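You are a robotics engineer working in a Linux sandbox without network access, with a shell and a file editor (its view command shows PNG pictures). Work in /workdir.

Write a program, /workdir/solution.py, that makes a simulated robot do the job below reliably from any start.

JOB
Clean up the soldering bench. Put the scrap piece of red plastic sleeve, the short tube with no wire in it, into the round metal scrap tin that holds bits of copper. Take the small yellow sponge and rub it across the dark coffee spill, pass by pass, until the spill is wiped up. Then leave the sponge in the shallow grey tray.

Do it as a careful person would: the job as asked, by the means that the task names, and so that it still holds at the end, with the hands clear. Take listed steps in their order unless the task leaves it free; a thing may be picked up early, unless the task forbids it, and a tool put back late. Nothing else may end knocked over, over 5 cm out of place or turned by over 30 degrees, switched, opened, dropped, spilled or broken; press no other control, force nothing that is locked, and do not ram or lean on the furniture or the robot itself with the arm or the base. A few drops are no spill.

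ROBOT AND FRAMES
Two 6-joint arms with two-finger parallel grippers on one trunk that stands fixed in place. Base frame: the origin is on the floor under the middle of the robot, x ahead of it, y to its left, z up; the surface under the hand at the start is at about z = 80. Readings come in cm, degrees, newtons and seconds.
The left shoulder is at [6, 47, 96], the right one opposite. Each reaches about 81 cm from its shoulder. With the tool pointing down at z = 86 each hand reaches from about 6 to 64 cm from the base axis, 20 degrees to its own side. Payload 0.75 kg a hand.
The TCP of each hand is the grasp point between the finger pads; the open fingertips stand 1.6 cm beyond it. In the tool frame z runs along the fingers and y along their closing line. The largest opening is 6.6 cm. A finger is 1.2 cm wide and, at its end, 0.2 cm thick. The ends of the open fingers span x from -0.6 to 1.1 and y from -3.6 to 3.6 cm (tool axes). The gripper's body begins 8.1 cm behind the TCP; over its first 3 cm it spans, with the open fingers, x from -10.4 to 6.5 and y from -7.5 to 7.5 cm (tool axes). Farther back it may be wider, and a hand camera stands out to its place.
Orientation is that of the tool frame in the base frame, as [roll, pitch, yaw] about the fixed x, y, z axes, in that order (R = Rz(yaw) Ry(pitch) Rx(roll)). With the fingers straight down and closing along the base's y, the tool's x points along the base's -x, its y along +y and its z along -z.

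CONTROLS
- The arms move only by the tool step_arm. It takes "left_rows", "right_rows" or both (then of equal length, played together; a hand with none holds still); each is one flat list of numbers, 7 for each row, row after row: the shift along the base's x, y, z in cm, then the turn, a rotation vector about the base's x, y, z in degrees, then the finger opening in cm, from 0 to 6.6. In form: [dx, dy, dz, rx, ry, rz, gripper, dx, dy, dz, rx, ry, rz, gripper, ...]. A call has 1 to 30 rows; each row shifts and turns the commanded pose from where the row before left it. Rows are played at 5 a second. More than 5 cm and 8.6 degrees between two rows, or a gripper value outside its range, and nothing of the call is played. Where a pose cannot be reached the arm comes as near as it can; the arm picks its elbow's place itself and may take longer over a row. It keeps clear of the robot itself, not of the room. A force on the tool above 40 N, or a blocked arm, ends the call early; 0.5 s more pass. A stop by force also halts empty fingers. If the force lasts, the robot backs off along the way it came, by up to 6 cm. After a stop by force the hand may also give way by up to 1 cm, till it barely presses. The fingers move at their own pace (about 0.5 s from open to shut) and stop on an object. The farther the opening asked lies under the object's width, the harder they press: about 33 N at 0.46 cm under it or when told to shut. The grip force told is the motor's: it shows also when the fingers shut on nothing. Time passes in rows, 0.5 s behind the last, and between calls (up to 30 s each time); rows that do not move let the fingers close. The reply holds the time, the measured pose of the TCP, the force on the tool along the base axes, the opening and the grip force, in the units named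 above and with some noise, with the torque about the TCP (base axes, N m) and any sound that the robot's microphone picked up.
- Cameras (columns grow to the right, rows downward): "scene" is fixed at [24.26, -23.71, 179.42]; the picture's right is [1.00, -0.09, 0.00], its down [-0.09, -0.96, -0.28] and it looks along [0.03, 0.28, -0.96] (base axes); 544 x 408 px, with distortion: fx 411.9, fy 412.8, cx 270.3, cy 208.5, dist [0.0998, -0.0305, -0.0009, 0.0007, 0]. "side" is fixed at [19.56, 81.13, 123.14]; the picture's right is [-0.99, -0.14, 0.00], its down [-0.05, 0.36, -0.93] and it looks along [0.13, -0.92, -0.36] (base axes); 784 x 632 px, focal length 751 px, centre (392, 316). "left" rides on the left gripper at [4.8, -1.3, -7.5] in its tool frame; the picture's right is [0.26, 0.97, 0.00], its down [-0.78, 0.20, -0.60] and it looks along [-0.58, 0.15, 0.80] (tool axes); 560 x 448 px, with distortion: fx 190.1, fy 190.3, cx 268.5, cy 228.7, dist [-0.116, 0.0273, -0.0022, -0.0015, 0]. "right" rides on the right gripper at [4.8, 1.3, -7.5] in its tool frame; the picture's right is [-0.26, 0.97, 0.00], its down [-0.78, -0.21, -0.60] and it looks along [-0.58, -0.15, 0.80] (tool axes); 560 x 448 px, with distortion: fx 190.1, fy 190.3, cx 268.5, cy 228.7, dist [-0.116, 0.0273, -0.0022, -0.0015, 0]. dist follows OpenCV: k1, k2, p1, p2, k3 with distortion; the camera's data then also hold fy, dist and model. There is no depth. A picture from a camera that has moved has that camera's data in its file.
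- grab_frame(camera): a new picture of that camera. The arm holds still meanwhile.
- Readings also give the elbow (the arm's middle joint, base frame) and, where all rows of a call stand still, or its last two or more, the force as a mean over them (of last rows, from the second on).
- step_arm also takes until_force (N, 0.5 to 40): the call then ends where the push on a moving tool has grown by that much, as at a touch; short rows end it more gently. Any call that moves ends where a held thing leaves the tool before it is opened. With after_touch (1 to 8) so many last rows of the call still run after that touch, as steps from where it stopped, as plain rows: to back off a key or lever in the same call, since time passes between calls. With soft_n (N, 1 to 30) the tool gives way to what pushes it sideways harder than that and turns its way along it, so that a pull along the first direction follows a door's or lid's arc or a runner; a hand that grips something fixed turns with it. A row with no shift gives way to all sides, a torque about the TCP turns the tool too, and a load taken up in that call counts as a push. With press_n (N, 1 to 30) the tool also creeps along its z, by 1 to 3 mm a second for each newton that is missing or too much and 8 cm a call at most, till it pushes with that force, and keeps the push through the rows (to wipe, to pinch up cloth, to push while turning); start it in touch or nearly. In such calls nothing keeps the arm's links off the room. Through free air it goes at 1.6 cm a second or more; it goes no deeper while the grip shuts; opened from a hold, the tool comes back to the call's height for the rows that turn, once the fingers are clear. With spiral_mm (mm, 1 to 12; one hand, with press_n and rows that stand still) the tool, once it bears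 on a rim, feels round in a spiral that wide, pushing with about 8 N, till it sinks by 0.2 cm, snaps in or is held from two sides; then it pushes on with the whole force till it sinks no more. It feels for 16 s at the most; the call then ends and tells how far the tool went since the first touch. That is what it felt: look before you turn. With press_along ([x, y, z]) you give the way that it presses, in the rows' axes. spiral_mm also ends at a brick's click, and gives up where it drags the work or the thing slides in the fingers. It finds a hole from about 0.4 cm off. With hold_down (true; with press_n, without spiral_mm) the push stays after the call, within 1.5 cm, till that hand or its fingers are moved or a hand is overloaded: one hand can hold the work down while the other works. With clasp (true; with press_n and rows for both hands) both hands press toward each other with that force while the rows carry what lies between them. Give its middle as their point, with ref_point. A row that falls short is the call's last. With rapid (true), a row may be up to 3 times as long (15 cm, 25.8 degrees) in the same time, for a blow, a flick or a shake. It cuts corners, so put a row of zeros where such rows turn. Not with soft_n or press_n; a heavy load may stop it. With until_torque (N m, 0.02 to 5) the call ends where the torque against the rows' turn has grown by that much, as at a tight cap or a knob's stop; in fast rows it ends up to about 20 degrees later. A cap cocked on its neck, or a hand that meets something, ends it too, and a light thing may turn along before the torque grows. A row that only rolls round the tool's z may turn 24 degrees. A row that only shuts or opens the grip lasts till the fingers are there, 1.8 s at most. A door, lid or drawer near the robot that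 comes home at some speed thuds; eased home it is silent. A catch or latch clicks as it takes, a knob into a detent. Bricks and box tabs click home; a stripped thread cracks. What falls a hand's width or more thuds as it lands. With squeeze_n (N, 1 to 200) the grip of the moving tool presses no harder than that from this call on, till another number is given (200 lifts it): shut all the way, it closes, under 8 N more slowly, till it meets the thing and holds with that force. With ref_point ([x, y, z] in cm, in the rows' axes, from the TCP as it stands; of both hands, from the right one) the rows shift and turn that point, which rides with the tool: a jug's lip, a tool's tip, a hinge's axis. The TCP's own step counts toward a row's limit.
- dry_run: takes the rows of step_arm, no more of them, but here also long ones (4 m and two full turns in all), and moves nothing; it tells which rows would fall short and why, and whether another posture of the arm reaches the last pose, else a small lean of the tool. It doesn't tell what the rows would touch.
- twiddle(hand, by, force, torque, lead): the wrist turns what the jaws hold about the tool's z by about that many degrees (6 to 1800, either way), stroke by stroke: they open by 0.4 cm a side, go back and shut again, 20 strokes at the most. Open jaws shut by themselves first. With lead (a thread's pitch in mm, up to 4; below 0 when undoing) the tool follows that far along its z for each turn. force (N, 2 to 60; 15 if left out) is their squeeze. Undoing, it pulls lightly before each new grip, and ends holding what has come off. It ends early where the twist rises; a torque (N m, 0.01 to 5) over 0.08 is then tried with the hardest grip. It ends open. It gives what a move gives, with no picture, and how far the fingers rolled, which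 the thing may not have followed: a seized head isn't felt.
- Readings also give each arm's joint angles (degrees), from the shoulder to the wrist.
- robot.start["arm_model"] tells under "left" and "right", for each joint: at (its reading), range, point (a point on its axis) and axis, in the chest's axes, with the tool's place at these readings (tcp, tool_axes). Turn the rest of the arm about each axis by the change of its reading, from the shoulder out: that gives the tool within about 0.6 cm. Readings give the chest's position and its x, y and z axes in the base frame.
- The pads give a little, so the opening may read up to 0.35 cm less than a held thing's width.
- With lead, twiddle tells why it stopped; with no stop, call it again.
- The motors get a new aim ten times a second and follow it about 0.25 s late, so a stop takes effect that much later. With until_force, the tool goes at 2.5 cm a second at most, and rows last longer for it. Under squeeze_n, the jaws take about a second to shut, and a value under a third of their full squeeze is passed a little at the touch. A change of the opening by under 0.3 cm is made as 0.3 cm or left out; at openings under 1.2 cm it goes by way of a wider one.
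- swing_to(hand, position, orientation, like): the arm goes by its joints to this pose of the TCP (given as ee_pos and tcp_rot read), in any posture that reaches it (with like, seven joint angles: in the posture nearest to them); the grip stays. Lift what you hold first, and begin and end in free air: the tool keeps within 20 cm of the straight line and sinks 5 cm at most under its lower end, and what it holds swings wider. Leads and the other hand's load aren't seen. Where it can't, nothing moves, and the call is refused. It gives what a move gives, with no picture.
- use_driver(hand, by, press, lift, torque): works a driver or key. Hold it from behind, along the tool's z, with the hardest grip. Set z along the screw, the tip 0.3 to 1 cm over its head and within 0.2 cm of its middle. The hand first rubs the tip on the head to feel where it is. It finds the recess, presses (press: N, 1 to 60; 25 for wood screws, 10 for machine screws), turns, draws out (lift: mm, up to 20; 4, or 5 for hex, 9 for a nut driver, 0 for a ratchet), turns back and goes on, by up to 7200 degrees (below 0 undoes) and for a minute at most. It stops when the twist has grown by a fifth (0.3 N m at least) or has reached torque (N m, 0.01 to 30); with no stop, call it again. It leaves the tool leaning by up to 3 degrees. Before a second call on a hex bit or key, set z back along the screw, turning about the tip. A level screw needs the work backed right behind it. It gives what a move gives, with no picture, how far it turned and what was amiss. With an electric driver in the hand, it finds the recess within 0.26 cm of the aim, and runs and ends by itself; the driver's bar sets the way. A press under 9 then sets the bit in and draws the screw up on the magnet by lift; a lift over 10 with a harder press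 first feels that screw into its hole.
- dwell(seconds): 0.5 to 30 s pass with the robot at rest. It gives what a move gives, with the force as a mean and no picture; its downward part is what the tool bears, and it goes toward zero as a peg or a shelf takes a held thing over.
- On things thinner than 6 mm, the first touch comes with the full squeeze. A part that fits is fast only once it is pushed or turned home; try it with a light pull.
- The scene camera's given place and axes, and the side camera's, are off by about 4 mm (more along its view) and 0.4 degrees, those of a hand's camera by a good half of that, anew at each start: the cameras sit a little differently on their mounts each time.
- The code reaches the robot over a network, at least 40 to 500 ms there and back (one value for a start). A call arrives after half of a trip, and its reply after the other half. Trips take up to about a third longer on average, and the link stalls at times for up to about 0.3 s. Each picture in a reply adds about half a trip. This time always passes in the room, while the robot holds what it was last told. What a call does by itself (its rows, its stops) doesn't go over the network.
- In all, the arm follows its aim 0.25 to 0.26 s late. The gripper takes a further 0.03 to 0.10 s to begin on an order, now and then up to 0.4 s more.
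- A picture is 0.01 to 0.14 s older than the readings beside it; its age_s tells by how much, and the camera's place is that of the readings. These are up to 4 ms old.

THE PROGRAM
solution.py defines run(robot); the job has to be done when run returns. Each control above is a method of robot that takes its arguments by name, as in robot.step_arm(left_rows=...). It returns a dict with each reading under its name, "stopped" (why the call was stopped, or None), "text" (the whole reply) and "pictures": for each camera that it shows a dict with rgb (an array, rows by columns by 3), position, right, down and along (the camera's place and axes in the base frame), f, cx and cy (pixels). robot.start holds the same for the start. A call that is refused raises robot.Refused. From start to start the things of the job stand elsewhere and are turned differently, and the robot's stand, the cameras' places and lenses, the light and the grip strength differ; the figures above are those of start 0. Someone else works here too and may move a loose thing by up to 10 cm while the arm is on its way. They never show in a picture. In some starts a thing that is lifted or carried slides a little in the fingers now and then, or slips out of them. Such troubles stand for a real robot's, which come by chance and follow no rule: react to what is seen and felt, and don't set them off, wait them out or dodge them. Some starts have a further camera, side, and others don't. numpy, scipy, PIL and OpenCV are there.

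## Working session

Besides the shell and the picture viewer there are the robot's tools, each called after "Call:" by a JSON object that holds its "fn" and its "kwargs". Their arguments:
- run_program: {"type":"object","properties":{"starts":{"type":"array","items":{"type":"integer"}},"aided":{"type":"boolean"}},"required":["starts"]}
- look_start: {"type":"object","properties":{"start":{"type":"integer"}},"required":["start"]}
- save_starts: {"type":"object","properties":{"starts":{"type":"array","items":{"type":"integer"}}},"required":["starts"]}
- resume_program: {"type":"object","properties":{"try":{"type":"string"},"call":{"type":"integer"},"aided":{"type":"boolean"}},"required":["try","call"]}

Start 0 reads:
clock: 0.0
left_ee_pos: [37.03, 19.52, 103.68]
left_tcp_rot: [179.7, -0.3, 179.9]
left_wrist_force: [-0.2, 0.5, -0.3]
left_wrist_torque: [0.0, -0.01, -0.01]
left_opening: 6.59
left_gripper_force: 0.1
left_joint angles: [41.5, 11.1, 0.0, 80.1, 0.0, 89.3, 41.4]
left_elbow: [14.69, 39.3, 124.31]
right_ee_pos: [33.85, -10.34, 103.55]
right_tcp_rot: [-179.3, -0.3, -180.0]
right_wrist_force: [0.6, -0.2, 0.5]
right_wrist_torque: [0.02, 0.01, 0.03]
right_opening: 6.59
right_gripper_force: 0.1
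right_joint angles: [52.8, 21.1, 0.0, 65.7, -0.1, 94.0, 52.7]
right_elbow: [15.91, -33.98, 121.81]
chest position: [0.01, -0.0, 95.99]
chest axes: [[1.0, -0.0002, 0.0], [0.0002, 1.0, 0.0], [0.0, 0.0, 1.0]]
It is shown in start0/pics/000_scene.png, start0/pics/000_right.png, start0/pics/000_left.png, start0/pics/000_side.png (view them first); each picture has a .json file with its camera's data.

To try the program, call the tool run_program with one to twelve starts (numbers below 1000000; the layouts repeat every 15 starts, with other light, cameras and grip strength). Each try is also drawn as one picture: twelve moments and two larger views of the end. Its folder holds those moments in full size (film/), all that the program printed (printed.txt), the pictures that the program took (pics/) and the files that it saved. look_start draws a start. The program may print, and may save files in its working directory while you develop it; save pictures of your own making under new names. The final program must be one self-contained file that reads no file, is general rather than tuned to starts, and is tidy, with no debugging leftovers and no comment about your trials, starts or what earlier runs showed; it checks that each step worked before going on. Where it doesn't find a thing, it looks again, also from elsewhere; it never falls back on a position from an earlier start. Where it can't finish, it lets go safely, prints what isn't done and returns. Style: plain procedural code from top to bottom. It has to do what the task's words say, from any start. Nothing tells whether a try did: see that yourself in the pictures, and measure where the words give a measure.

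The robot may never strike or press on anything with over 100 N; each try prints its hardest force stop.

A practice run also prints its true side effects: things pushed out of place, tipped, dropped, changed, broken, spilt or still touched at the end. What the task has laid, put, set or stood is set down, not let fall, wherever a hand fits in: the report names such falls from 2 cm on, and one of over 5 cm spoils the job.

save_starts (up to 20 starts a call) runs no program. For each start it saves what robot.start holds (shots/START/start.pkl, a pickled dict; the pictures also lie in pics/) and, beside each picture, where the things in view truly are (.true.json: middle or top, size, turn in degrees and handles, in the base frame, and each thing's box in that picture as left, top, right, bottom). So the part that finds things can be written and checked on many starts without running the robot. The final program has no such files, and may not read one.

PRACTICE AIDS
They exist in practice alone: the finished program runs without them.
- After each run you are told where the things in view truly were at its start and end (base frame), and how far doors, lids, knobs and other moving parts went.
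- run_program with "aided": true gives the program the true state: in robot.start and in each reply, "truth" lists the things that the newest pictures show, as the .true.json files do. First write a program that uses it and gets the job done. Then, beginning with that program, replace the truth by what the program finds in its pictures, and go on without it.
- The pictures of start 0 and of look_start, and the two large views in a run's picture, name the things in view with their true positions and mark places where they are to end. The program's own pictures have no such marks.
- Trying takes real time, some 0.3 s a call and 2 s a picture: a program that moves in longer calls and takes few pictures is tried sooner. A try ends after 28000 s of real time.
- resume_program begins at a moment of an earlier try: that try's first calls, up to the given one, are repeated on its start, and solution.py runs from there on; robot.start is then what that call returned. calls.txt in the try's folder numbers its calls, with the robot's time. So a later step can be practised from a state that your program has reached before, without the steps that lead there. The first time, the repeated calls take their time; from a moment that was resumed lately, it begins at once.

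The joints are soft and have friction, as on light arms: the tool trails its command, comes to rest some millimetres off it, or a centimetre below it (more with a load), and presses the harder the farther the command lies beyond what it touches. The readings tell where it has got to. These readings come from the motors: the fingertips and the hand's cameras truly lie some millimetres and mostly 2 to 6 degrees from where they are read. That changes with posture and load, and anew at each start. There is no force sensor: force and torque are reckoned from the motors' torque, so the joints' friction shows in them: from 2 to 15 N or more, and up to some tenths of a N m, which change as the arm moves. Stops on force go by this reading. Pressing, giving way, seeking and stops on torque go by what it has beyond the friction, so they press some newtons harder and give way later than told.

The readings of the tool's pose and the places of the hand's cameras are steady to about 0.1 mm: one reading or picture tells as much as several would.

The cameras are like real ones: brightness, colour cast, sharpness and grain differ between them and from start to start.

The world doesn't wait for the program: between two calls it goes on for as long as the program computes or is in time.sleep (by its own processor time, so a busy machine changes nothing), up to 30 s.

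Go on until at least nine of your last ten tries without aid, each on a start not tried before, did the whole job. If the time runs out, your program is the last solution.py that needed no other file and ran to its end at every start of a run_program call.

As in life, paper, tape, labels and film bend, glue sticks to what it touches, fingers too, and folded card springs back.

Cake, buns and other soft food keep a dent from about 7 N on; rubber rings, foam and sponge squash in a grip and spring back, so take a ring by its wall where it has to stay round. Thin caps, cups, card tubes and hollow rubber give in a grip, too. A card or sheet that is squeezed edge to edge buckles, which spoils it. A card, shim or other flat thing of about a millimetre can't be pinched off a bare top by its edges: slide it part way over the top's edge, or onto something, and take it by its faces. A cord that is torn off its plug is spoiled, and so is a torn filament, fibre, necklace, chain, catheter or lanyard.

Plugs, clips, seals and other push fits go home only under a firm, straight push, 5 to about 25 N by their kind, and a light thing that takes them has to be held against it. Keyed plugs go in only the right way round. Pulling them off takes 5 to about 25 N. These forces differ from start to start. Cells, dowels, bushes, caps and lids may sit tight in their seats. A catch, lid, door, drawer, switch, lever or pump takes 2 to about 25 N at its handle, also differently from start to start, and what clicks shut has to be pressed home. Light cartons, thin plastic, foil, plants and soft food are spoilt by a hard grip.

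```bash
cd /workdir; ls -laR . | head -60; cat start0/pics/*.json; nproc; free -g; python3 -c "import cv2, scipy, numpy; print(cv2.__version__, scipy.__version__, numpy.__version__)"
```

```text
.:
total 16
drwxr-xr-x  4 agent agent 4096 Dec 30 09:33 .
drwxr-xr-x 22 root  root  4096 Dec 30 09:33 ..
drwxr-xr-x  2 agent agent 4096 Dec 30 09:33 pics
drwxr-xr-x  3 agent agent 4096 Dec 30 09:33 start0

./pics:
total 8
drwxr-xr-x 2 agent agent 4096 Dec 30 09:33 .
drwxr-xr-x 4 agent agent 4096 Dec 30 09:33 ..

./start0:
total 12
drwxr-xr-x 3 agent agent 4096 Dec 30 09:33 .
drwxr-xr-x 4 agent agent 4096 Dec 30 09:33 ..
drwxr-xr-x 2 agent agent 4096 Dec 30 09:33 pics

./start0/pics:
total 1840
drwxr-xr-x 2 agent agent   4096 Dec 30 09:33 .
drwxr-xr-x 3 agent agent   4096 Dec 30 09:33 ..
-rw-r--r-- 1 agent agent    274 Jan  1  1970 000_left.json
-rw-r--r-- 1 agent agent 350035 Jan  1  1970 000_left.png
-rw-r--r-- 1 agent agent    276 Jan  1  1970 000_right.json
-rw-r--r-- 1 agent agent 356053 Jan  1  1970 000_right.png
-rw-r--r-- 1 agent agent    275 Jan  1  1970 000_scene.json
-rw-r--r-- 1 agent agent 337580 Jan  1  1970 000_scene.png
-rw-r--r-- 1 agent agent    197 Jan  1  1970 000_side.json
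-rw-r--r-- 1 agent agent 810802 Jan  1  1970 000_side.png
{"position": [32.31, 18.25, 111.34], "right": [-0.2535, 0.9673, 0.007], "down": [0.7794, 0.2001, 0.5937], "along": [0.5729, 0.1559, -0.8047], "f": 190.1, "cx": 268.5, "cy": 228.7, "fy": 190.3, "dist": [-0.116, 0.0273, -0.0022, -0.0015, 0], "model": "radial", "age_s": 0.046}{"position": [29.01, -8.99, 111.16], "right": [0.2557, 0.9667, -0.0131], "down": [0.7789, -0.198, 0.5952], "along": [0.5727, -0.1623, -0.8035], "f": 190.1, "cx": 268.5, "cy": 228.7, "fy": 190.3, "dist": [-0.116, 0.0273, -0.0022, -0.0015, 0], "model": "radial", "age_s": 0.031}{"position": [24.26, -23.71, 179.42], "right": [0.9959, -0.0902, 0.0], "down": [-0.0866, -0.9559, -0.2805], "along": [0.0253, 0.2794, -0.9598], "f": 411.9, "cx": 270.3, "cy": 208.5, "fy": 412.8, "dist": [0.0998, -0.0305, -0.0009, 0.0007, 0], "model": "radial", "age_s": 0.03}{"position": [19.56, 81.13, 123.14], "right": [-0.9897, -0.1431, 0.0], "down": [-0.0519, 0.3589, -0.9319], "along": [0.1333, -0.9223, -0.3627], "f": 751.2, "cx": 392.0, "cy": 316.0, "age_s": 0.054}2
               total        used        free      shared  buff/cache   available
Mem:               3           0           3           0           0           3
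Swap:              0           0           0
4.12.0 1.16.1 2.3.5
```

View /workdir/start0/pics/000_scene.png

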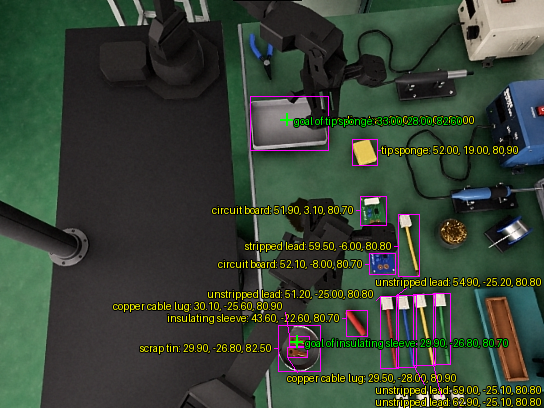

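View /workdir/start0/pics/000_right.png

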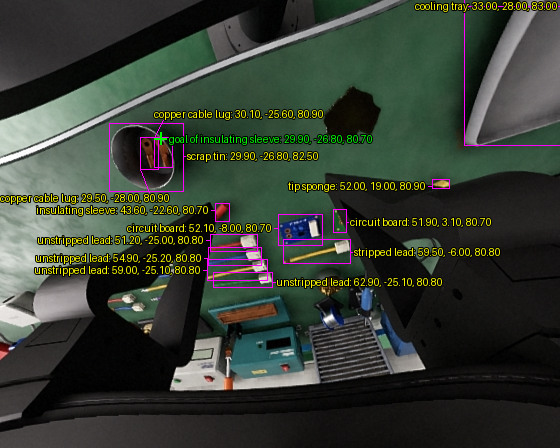

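View /workdir/start0/pics/000_left.png

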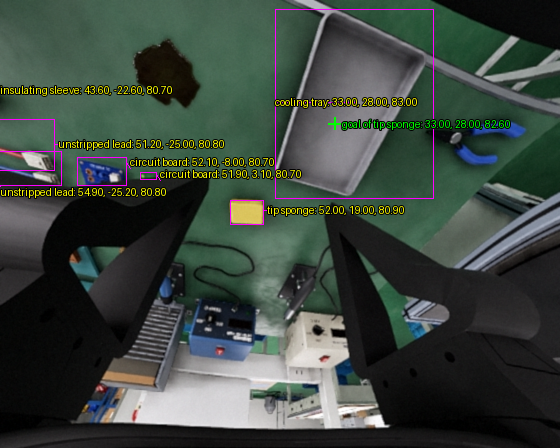

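View /workdir/start0/pics/000_side.png

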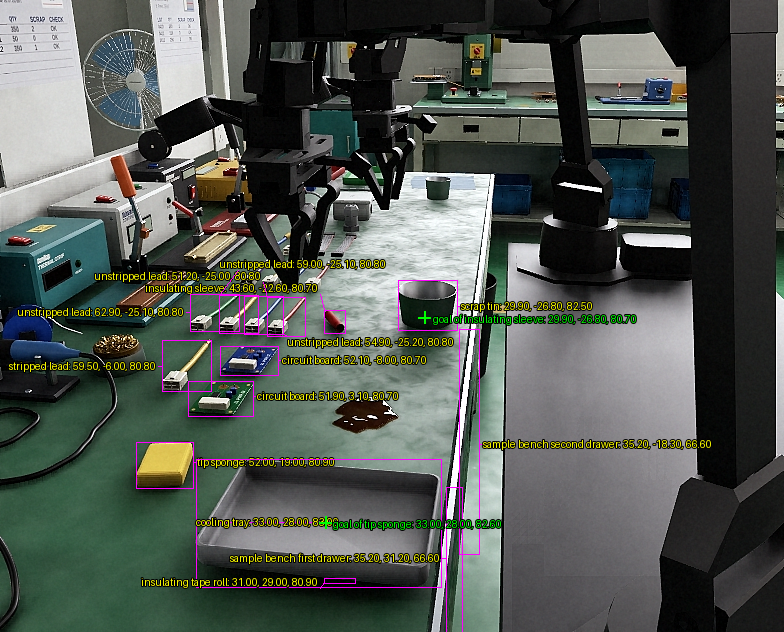

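Call:
{"fn": "save_starts", "kwargs": {"starts": [0,1,2,3,4,5,6,7,8,9,10,11,12,13,14,15,16,17,18,19]}}

```text
shots/0: start.pkl, pics/000_scene.true.json, pics/000_right.true.json, pics/000_left.true.json, pics/000_side.true.json
shots/1: start.pkl, pics/000_scene.true.json, pics/000_right.true.json, pics/000_left.true.json, pics/000_side.true.json
shots/2: start.pkl, pics/000_scene.true.json, pics/000_right.true.json, pics/000_left.true.json, pics/000_side.true.json
shots/3: start.pkl, pics/000_scene.true.json, pics/000_right.true.json, pics/000_left.true.json, pics/000_side.true.json
shots/4: start.pkl, pics/000_scene.true.json, pics/000_right.true.json, pics/000_left.true.json, pics/000_side.true.json
shots/5: start.pkl, pics/000_scene.true.json, pics/000_right.true.json, pics/000_left.true.json, pics/000_side.true.json
shots/6: start.pkl, pics/000_scene.true.json, pics/000_right.true.json, pics/000_left.true.json, pics/000_side.true.json
shots/7: start.pkl, pics/000_scene.true.json, pics/000_right.true.json, pics/000_left.true.json, pics/000_side.true.json
shots/8: start.pkl, pics/000_scene.true.json, pics/000_right.true.json, pics/000_left.true.json, pics/000_side.true.json
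shots/9: start.pkl, pics/000_scene.true.json, pics/000_right.true.json, pics/000_left.true.json, pics/000_side.true.json
shots/10: start.pkl, pics/000_scene.true.json, pics/000_right.true.json, pics/000_left.true.json, pics/000_side.true.json
shots/11: start.pkl, pics/000_scene.true.json, pics/000_right.true.json, pics/000_left.true.json, pics/000_side.true.json
shots/12: start.pkl, pics/000_scene.true.json, pics/000_right.true.json, pics/000_left.true.json, pics/000_side.true.json
shots/13: start.pkl, pics/000_scene.true.json, pics/000_right.true.json, pics/000_left.true.json, pics/000_side.true.json
shots/14: start.pkl, pics/000_scene.true.json, pics/000_right.true.json, pics/000_left.true.json, pics/000_side.true.json
shots/15: start.pkl, pics/000_scene.true.json, pics/000_right.true.json, pics/000_left.true.json, pics/000_side.true.json
shots/16: start.pkl, pics/000_scene.true.json, pics/000_right.true.json, pics/000_left.true.json, pics/000_side.true.json
shots/17: start.pkl, pics/000_scene.true.json, pics/000_right.true.json, pics/000_left.true.json, pics/000_side.true.json
shots/18: start.pkl, pics/000_scene.true.json, pics/000_right.true.json, pics/000_left.true.json, pics/000_side.true.json
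shots/19: start.pkl, pics/000_scene.true.json, pics/000_right.true.json, pics/000_left.true.json, pics/000_side.true.json
```

```bash
cd /workdir; ls shots/0 shots/0/pics; cat shots/0/pics/000_scene.true.json; echo; python3 -c "
import pickle,pprint
s=pickle.load(open('shots/0/start.pkl','rb'))
for k,v in s.items():
    if k=='pictures':
        for c,p in v.items(): print(c,{a:(b if a!='rgb' else b.shape) for a,b in p.items()})
    else: print(k); pprint.pprint(v)
"
```

```text
shots/0:
pics
start.pkl

shots/0/pics:
000_left.json
000_left.png
000_left.true.json
000_right.json
000_right.png
000_right.true.json
000_scene.json
000_scene.png
000_scene.true.json
000_side.json
000_side.png
000_side.true.json
{"time_s": 0.0, "things": [{"name": "insulating sleeve", "centre": [43.6, -22.6, 80.7], "size": [6.0, 1.3, 1.4], "yaw": -60.0, "tilt": 0, "foot_top_z": [80.0, 81.4], "box": [346, 310, 367, 336]}, {"name": "scrap tin", "centre": [29.9, -26.8, 82.5], "size": [9.0, 8.8, 5.0], "yaw": 165.0, "tilt": 0, "foot_top_z": [80.0, 85.0], "box": [278, 325, 320, 371]}, {"name": "tip sponge", "centre": [52.0, 19.0, 80.9], "corners": [[54.7, 16.6, 80.8], [53.5, 22.2, 81.0], [49.4, 21.3, 80.8], [50.5, 15.8, 81.0]], "top_z": 81.8, "box": [352, 139, 377, 165]}, {"name": "cooling tray", "centre": [33.0, 28.0, 83.0], "size": [19.0, 13.0, 2.2], "yaw": 0.0, "tilt": 0, "foot_top_z": [81.9, 84.1], "box": [250, 96, 328, 150]}, {"name": "insulating tape roll", "centre": [31.0, 29.0, 80.9], "size": [6.8, 6.8, 1.9], "yaw": -147.0, "tilt": 0, "foot_top_z": [80.0, 81.9]}, {"name": "copper cable lug", "centre": [30.1, -25.6, 80.9], "size": [4.5, 1.6, 1.0], "yaw": 165.0, "tilt": 0, "foot_top_z": [80.4, 81.4], "box": [289, 336, 309, 346]}, {"name": "copper cable lug", "centre": [29.5, -28.0, 80.9], "size":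 [4.5, 1.6, 1.0], "yaw": 165.0, "tilt": 0, "foot_top_z": [80.4, 81.4], "box": [287, 347, 307, 357]}, {"name": "circuit board", "centre": [52.1, -8.0, 80.7], "size": [8.0, 5.5, 1.4], "yaw": -90.0, "tilt": 0, "foot_top_z": [80.0, 81.4], "box": [369, 253, 395, 274]}, {"name": "unstripped lead", "centre": [51.2, -25.0, 80.8], "size": [15.0, 2.2, 1.6], "yaw": -92.0, "tilt": 0, "foot_top_z": [80.0, 81.6], "box": [380, 296, 398, 368]}, {"name": "circuit board", "centre": [51.9, 3.1, 80.7], "size": [8.0, 5.5, 1.4], "yaw": -89.0, "tilt": 0, "foot_top_z": [80.0, 81.4], "box": [360, 196, 386, 225]}, {"name": "unstripped lead", "centre": [54.9, -25.2, 80.8], "size": [15.0, 2.2, 1.6], "yaw": -90.0, "tilt": 0, "foot_top_z": [80.0, 81.6], "box": [396, 295, 416, 367]}, {"name": "stripped lead", "centre": [59.5, -6.0, 80.8], "size": [15.0, 2.2, 1.6], "yaw": -87.0, "tilt": 0, "foot_top_z": [80.0, 81.6], "box": [398, 214, 419, 276]}, {"name": "unstripped lead", "centre": [59.0, -25.1, 80.8], "size": [15.0, 2.2, 1.6], "yaw": -89.0, "tilt": 0, "foot_top_z": [80.0, 81.6], "box": [413, 294, 435, 365]}, {"name": "sample bench second drawer", "centre": [35.2, -18.3, 66.6], "handles": [[22.2, -18.3, 70.1]], "moves": "slides", "axis": [-1.0, 0.0, 0.0], "now": 0.0, "shut_open": [0.0, 32.0]}, {"name": "sample bench first drawer", "centre": [35.2, 31.2, 66.6], "handles": [[22.2, 31.2, 70.1]], "moves": "slides", "axis": [-1.0, 0.0, 0.0], "now": 0.0, "shut_open": [0.0, 32.0]}, {"name": "unstripped lead", "centre": [62.9, -25.1, 80.8], "size": [15.0, 2.2, 1.6], "yaw": -94.0, "tilt": 0, "foot_top_z": [80.0, 81.6], "box": [433, 293, 450, 364]}]}
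stopped
None
text
('clock: 0.0\n'
 'left_ee_pos: [37.03, 19.52, 103.68]\n'
 'left_tcp_rot: [179.7, -0.3, 179.9]\n'
 'left_wrist_force: [-0.2, 0.5, -0.3]\n'
 'left_wrist_torque: [0.0, -0.01, -0.01]\n'
 'left_opening: 6.59\n'
 'left_gripper_force: 0.1\n'
 'left_joint angles: [41.5, 11.1, 0.0, 80.1, 0.0, 89.3, 41.4]\n'
 'left_elbow: [14.69, 39.3, 124.31]\n'
 'right_ee_pos: [33.85, -10.34, 103.55]\n'
 'right_tcp_rot: [-179.3, -0.3, -180.0]\n'
 'right_wrist_force: [0.6, -0.2, 0.5]\n'
 'right_wrist_torque: [0.02, 0.01, 0.03]\n'
 'right_opening: 6.59\n'
 'right_gripper_force: 0.1\n'
 'right_joint angles: [52.8, 21.1, 0.0, 65.7, -0.1, 94.0, 52.7]\n'
 'right_elbow: [15.91, -33.98, 121.81]\n'
 'chest position: [0.01, -0.0, 95.99]\n'
 'chest axes: [[1.0, -0.0002, 0.0], [0.0002, 1.0, 0.0], [0.0, 0.0, 1.0]]')
clock
0.0
left_ee_pos
[37.03, 19.52, 103.68]
left_tcp_rot
[179.7, -0.3, 179.9]
left_wrist_force
[-0.2, 0.5, -0.3]
left_wrist_torque
[0.0, -0.01, -0.01]
left_opening
6.59
left_gripper_force
0.1
left_joint angles
[41.5, 11.1, 0.0, 80.1, 0.0, 89.3, 41.4]
left_elbow
[14.69, 39.3, 124.31]
right_ee_pos
[33.85, -10.34, 103.55]
right_tcp_rot
[-179.3, -0.3, -180.0]
right_wrist_force
[0.6, -0.2, 0.5]
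right_wrist_torque
[0.02, 0.01, 0.03]
right_opening
6.59
right_gripper_force
0.1
right_joint angles
[52.8, 21.1, 0.0, 65.7, -0.1, 94.0, 52.7]
right_elbow
[15.91, -33.98, 121.81]
chest position
[0.01, -0.0, 95.99]
chest axes
[[1.0, -0.0002, 0.0], [0.0002, 1.0, 0.0], [0.0, 0.0, 1.0]]
scene {'position': array([ 24.26, -23.71, 179.42]), 'right': array([ 0.9959, -0.0902,  0.    ]), 'down': array([-0.0866, -0.9559, -0.2805]), 'along': array([ 0.0253,  0.2794, -0.9598]), 'f': 411.9, 'cx': 270.3, 'cy': 208.5, 'fy': 412.8, 'dist': array([ 0.0998, -0.0305, -0.0009,  0.0007,  0.    ]), 'model': 'radial', 'age_s': 0.03, 'rgb': (408, 544, 3)}
right {'position': array([ 29.01,  -8.99, 111.16]), 'right': array([ 0.2557,  0.9667, -0.0131]), 'down': array([ 0.7789, -0.198 ,  0.5952]), 'along': array([ 0.5727, -0.1623, -0.8035]), 'f': 190.1, 'cx': 268.5, 'cy': 228.7, 'fy': 190.3, 'dist': array([-0.116 ,  0.0273, -0.0022, -0.0015,  0.    ]), 'model': 'radial', 'age_s': 0.031, 'rgb': (448, 560, 3)}
left {'position': array([ 32.31,  18.25, 111.34]), 'right': array([-0.2535,  0.9673,  0.007 ]), 'down': array([0.7794, 0.2001, 0.5937]), 'along': array([ 0.5729,  0.1559, -0.8047]), 'f': 190.1, 'cx': 268.5, 'cy': 228.7, 'fy': 190.3, 'dist': array([-0.116 ,  0.0273, -0.0022, -0.0015,  0.    ]), 'model': 'radial', 'age_s': 0.046, 'rgb': (448, 560, 3)}
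side {'position': array([ 19.56,  81.13, 123.14]), 'right': array([-0.9897, -0.1431,  0.    ]), 'down': array([-0.0519,  0.3589, -0.9319]), 'along': array([ 0.1333, -0.9223, -0.3627]), 'f': 751.2, 'cx': 392.0, 'cy': 316.0, 'age_s': 0.054, 'rgb': (632, 784, 3)}
arm_model
{'left': {'at': [41.54, 11.09, 0.0, 80.1, -0.01, 89.32, 41.38],
          'axis': [[0.0, 0.0, -1.0],
                   [0.6631, 0.7485, 0.0],
                   [0.0, 0.0, 0.0],
                   [0.6631, 0.7485, 0.0],
                   [-0.7484, 0.663, 0.0209],
                   [0.6631, 0.7485, 0.0002],
                   [0.0066, -0.0061, 1.0]],
          'point': [[6.0, 47.0, -4.8],
                    [6.0, 47.0, 0.0],
                    [6.0, 47.0, 0.0],
                    [14.7, 39.3, 28.29],
                    [29.66, 26.04, 27.88],
                    [37.15, 19.41, 27.67],
                    [37.08, 19.47, 17.19]],
          'range': [[-175.0, 175.0],
                    [-104.0, 70.0],
                    [0.0, 0.0],
                    [2.0, 178.0],
                    [-175.0, 175.0],
                    [-105.0, 126.0],
                    [-175.0, 175.0]],
          'slides': [False, False, False, False, False, False, False],
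          'tcp': [37.02, 19.53, 7.69],
          'tool_axes': [[-1.0, 0.0019, 0.0058],
                        [0.0019, 1.0, 0.0061],
                        [-0.0058, 0.0061, -1.0]]},
 'right': {'at': [52.81, 21.08, 0.0, 65.72, -0.1, 93.96, 52.71],
           'axis': [[0.0, 0.0, 1.0],
                    [-0.7967, 0.6044, 0.0],
                    [0.0, 0.0, 0.0],
                    [-0.7967, 0.6044, 0.0],
                    [0.6035, 0.7954, 0.0558],
                    [-0.7966, 0.6045, -0.0017],
                    [-0.0067, -0.0115, -0.9999]],
           'point': [[6.0, -47.0, -4.81],
                     [6.0, -47.0, 0.0],
                     [6.0, -47.0, 0.0],
                     [15.88, -33.98, 25.85],
                     [27.95, -18.07, 26.97],
                     [33.99, -10.11, 27.52],
                     [33.92, -10.23, 17.05]],
           'range': [[-175.0, 175.0],
                     [-104.0, 70.0],
                     [0.0, 0.0],
                     [2.0, 178.0],
                     [-175.0, 175.0],
                     [-105.0, 126.0],
                     [-175.0, 175.0]],
           'slides': [False, False, False, False, False, False, False],
           'tcp': [33.86, -10.34, 7.55],
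           'tool_axes': [[-1.0, -0.0009, 0.0059],
                         [-0.0009, 0.9999, -0.0115],
                         [-0.0059, -0.0115, -0.9999]]}}
```

```bash
cd /workdir; mkdir -p dev viz; cat > dev/mont.py <<'E'
import pickle,cv2,numpy as np,sys
def load(i): return pickle.load(open(f'/workdir/shots/{i}/start.pkl','rb'))
def mont(ims,cols):
    h=max(i.shape[0] for i in ims); w=max(i.shape[1] for i in ims)
    rows=(len(ims)+cols-1)//cols
    M=np.zeros((rows*h,cols*w,3),np.uint8)
    for k,i in enumerate(ims):
        M[k//cols*h:k//cols*h+i.shape[0],k%cols*w:k%cols*w+i.shape[1]]=i
    return M
if __name__=='__main__':
    for cam in ['scene','left','right']:
        for a,rng in enumerate([range(0,9),range(9,18)]):
            ims=[]
            for i in rng:
                im=load(i)['pictures'][cam]['rgb'][:,:,::-1].copy()
                cv2.putText(im,str(i),(5,25),0,0.8,(0,255,255),2); ims.append(im)
            cv2.imwrite(f'/workdir/viz/m_{cam}_{a}.png',mont(ims,3))
E
python3 dev/mont.py
```

```text
(no output)
```

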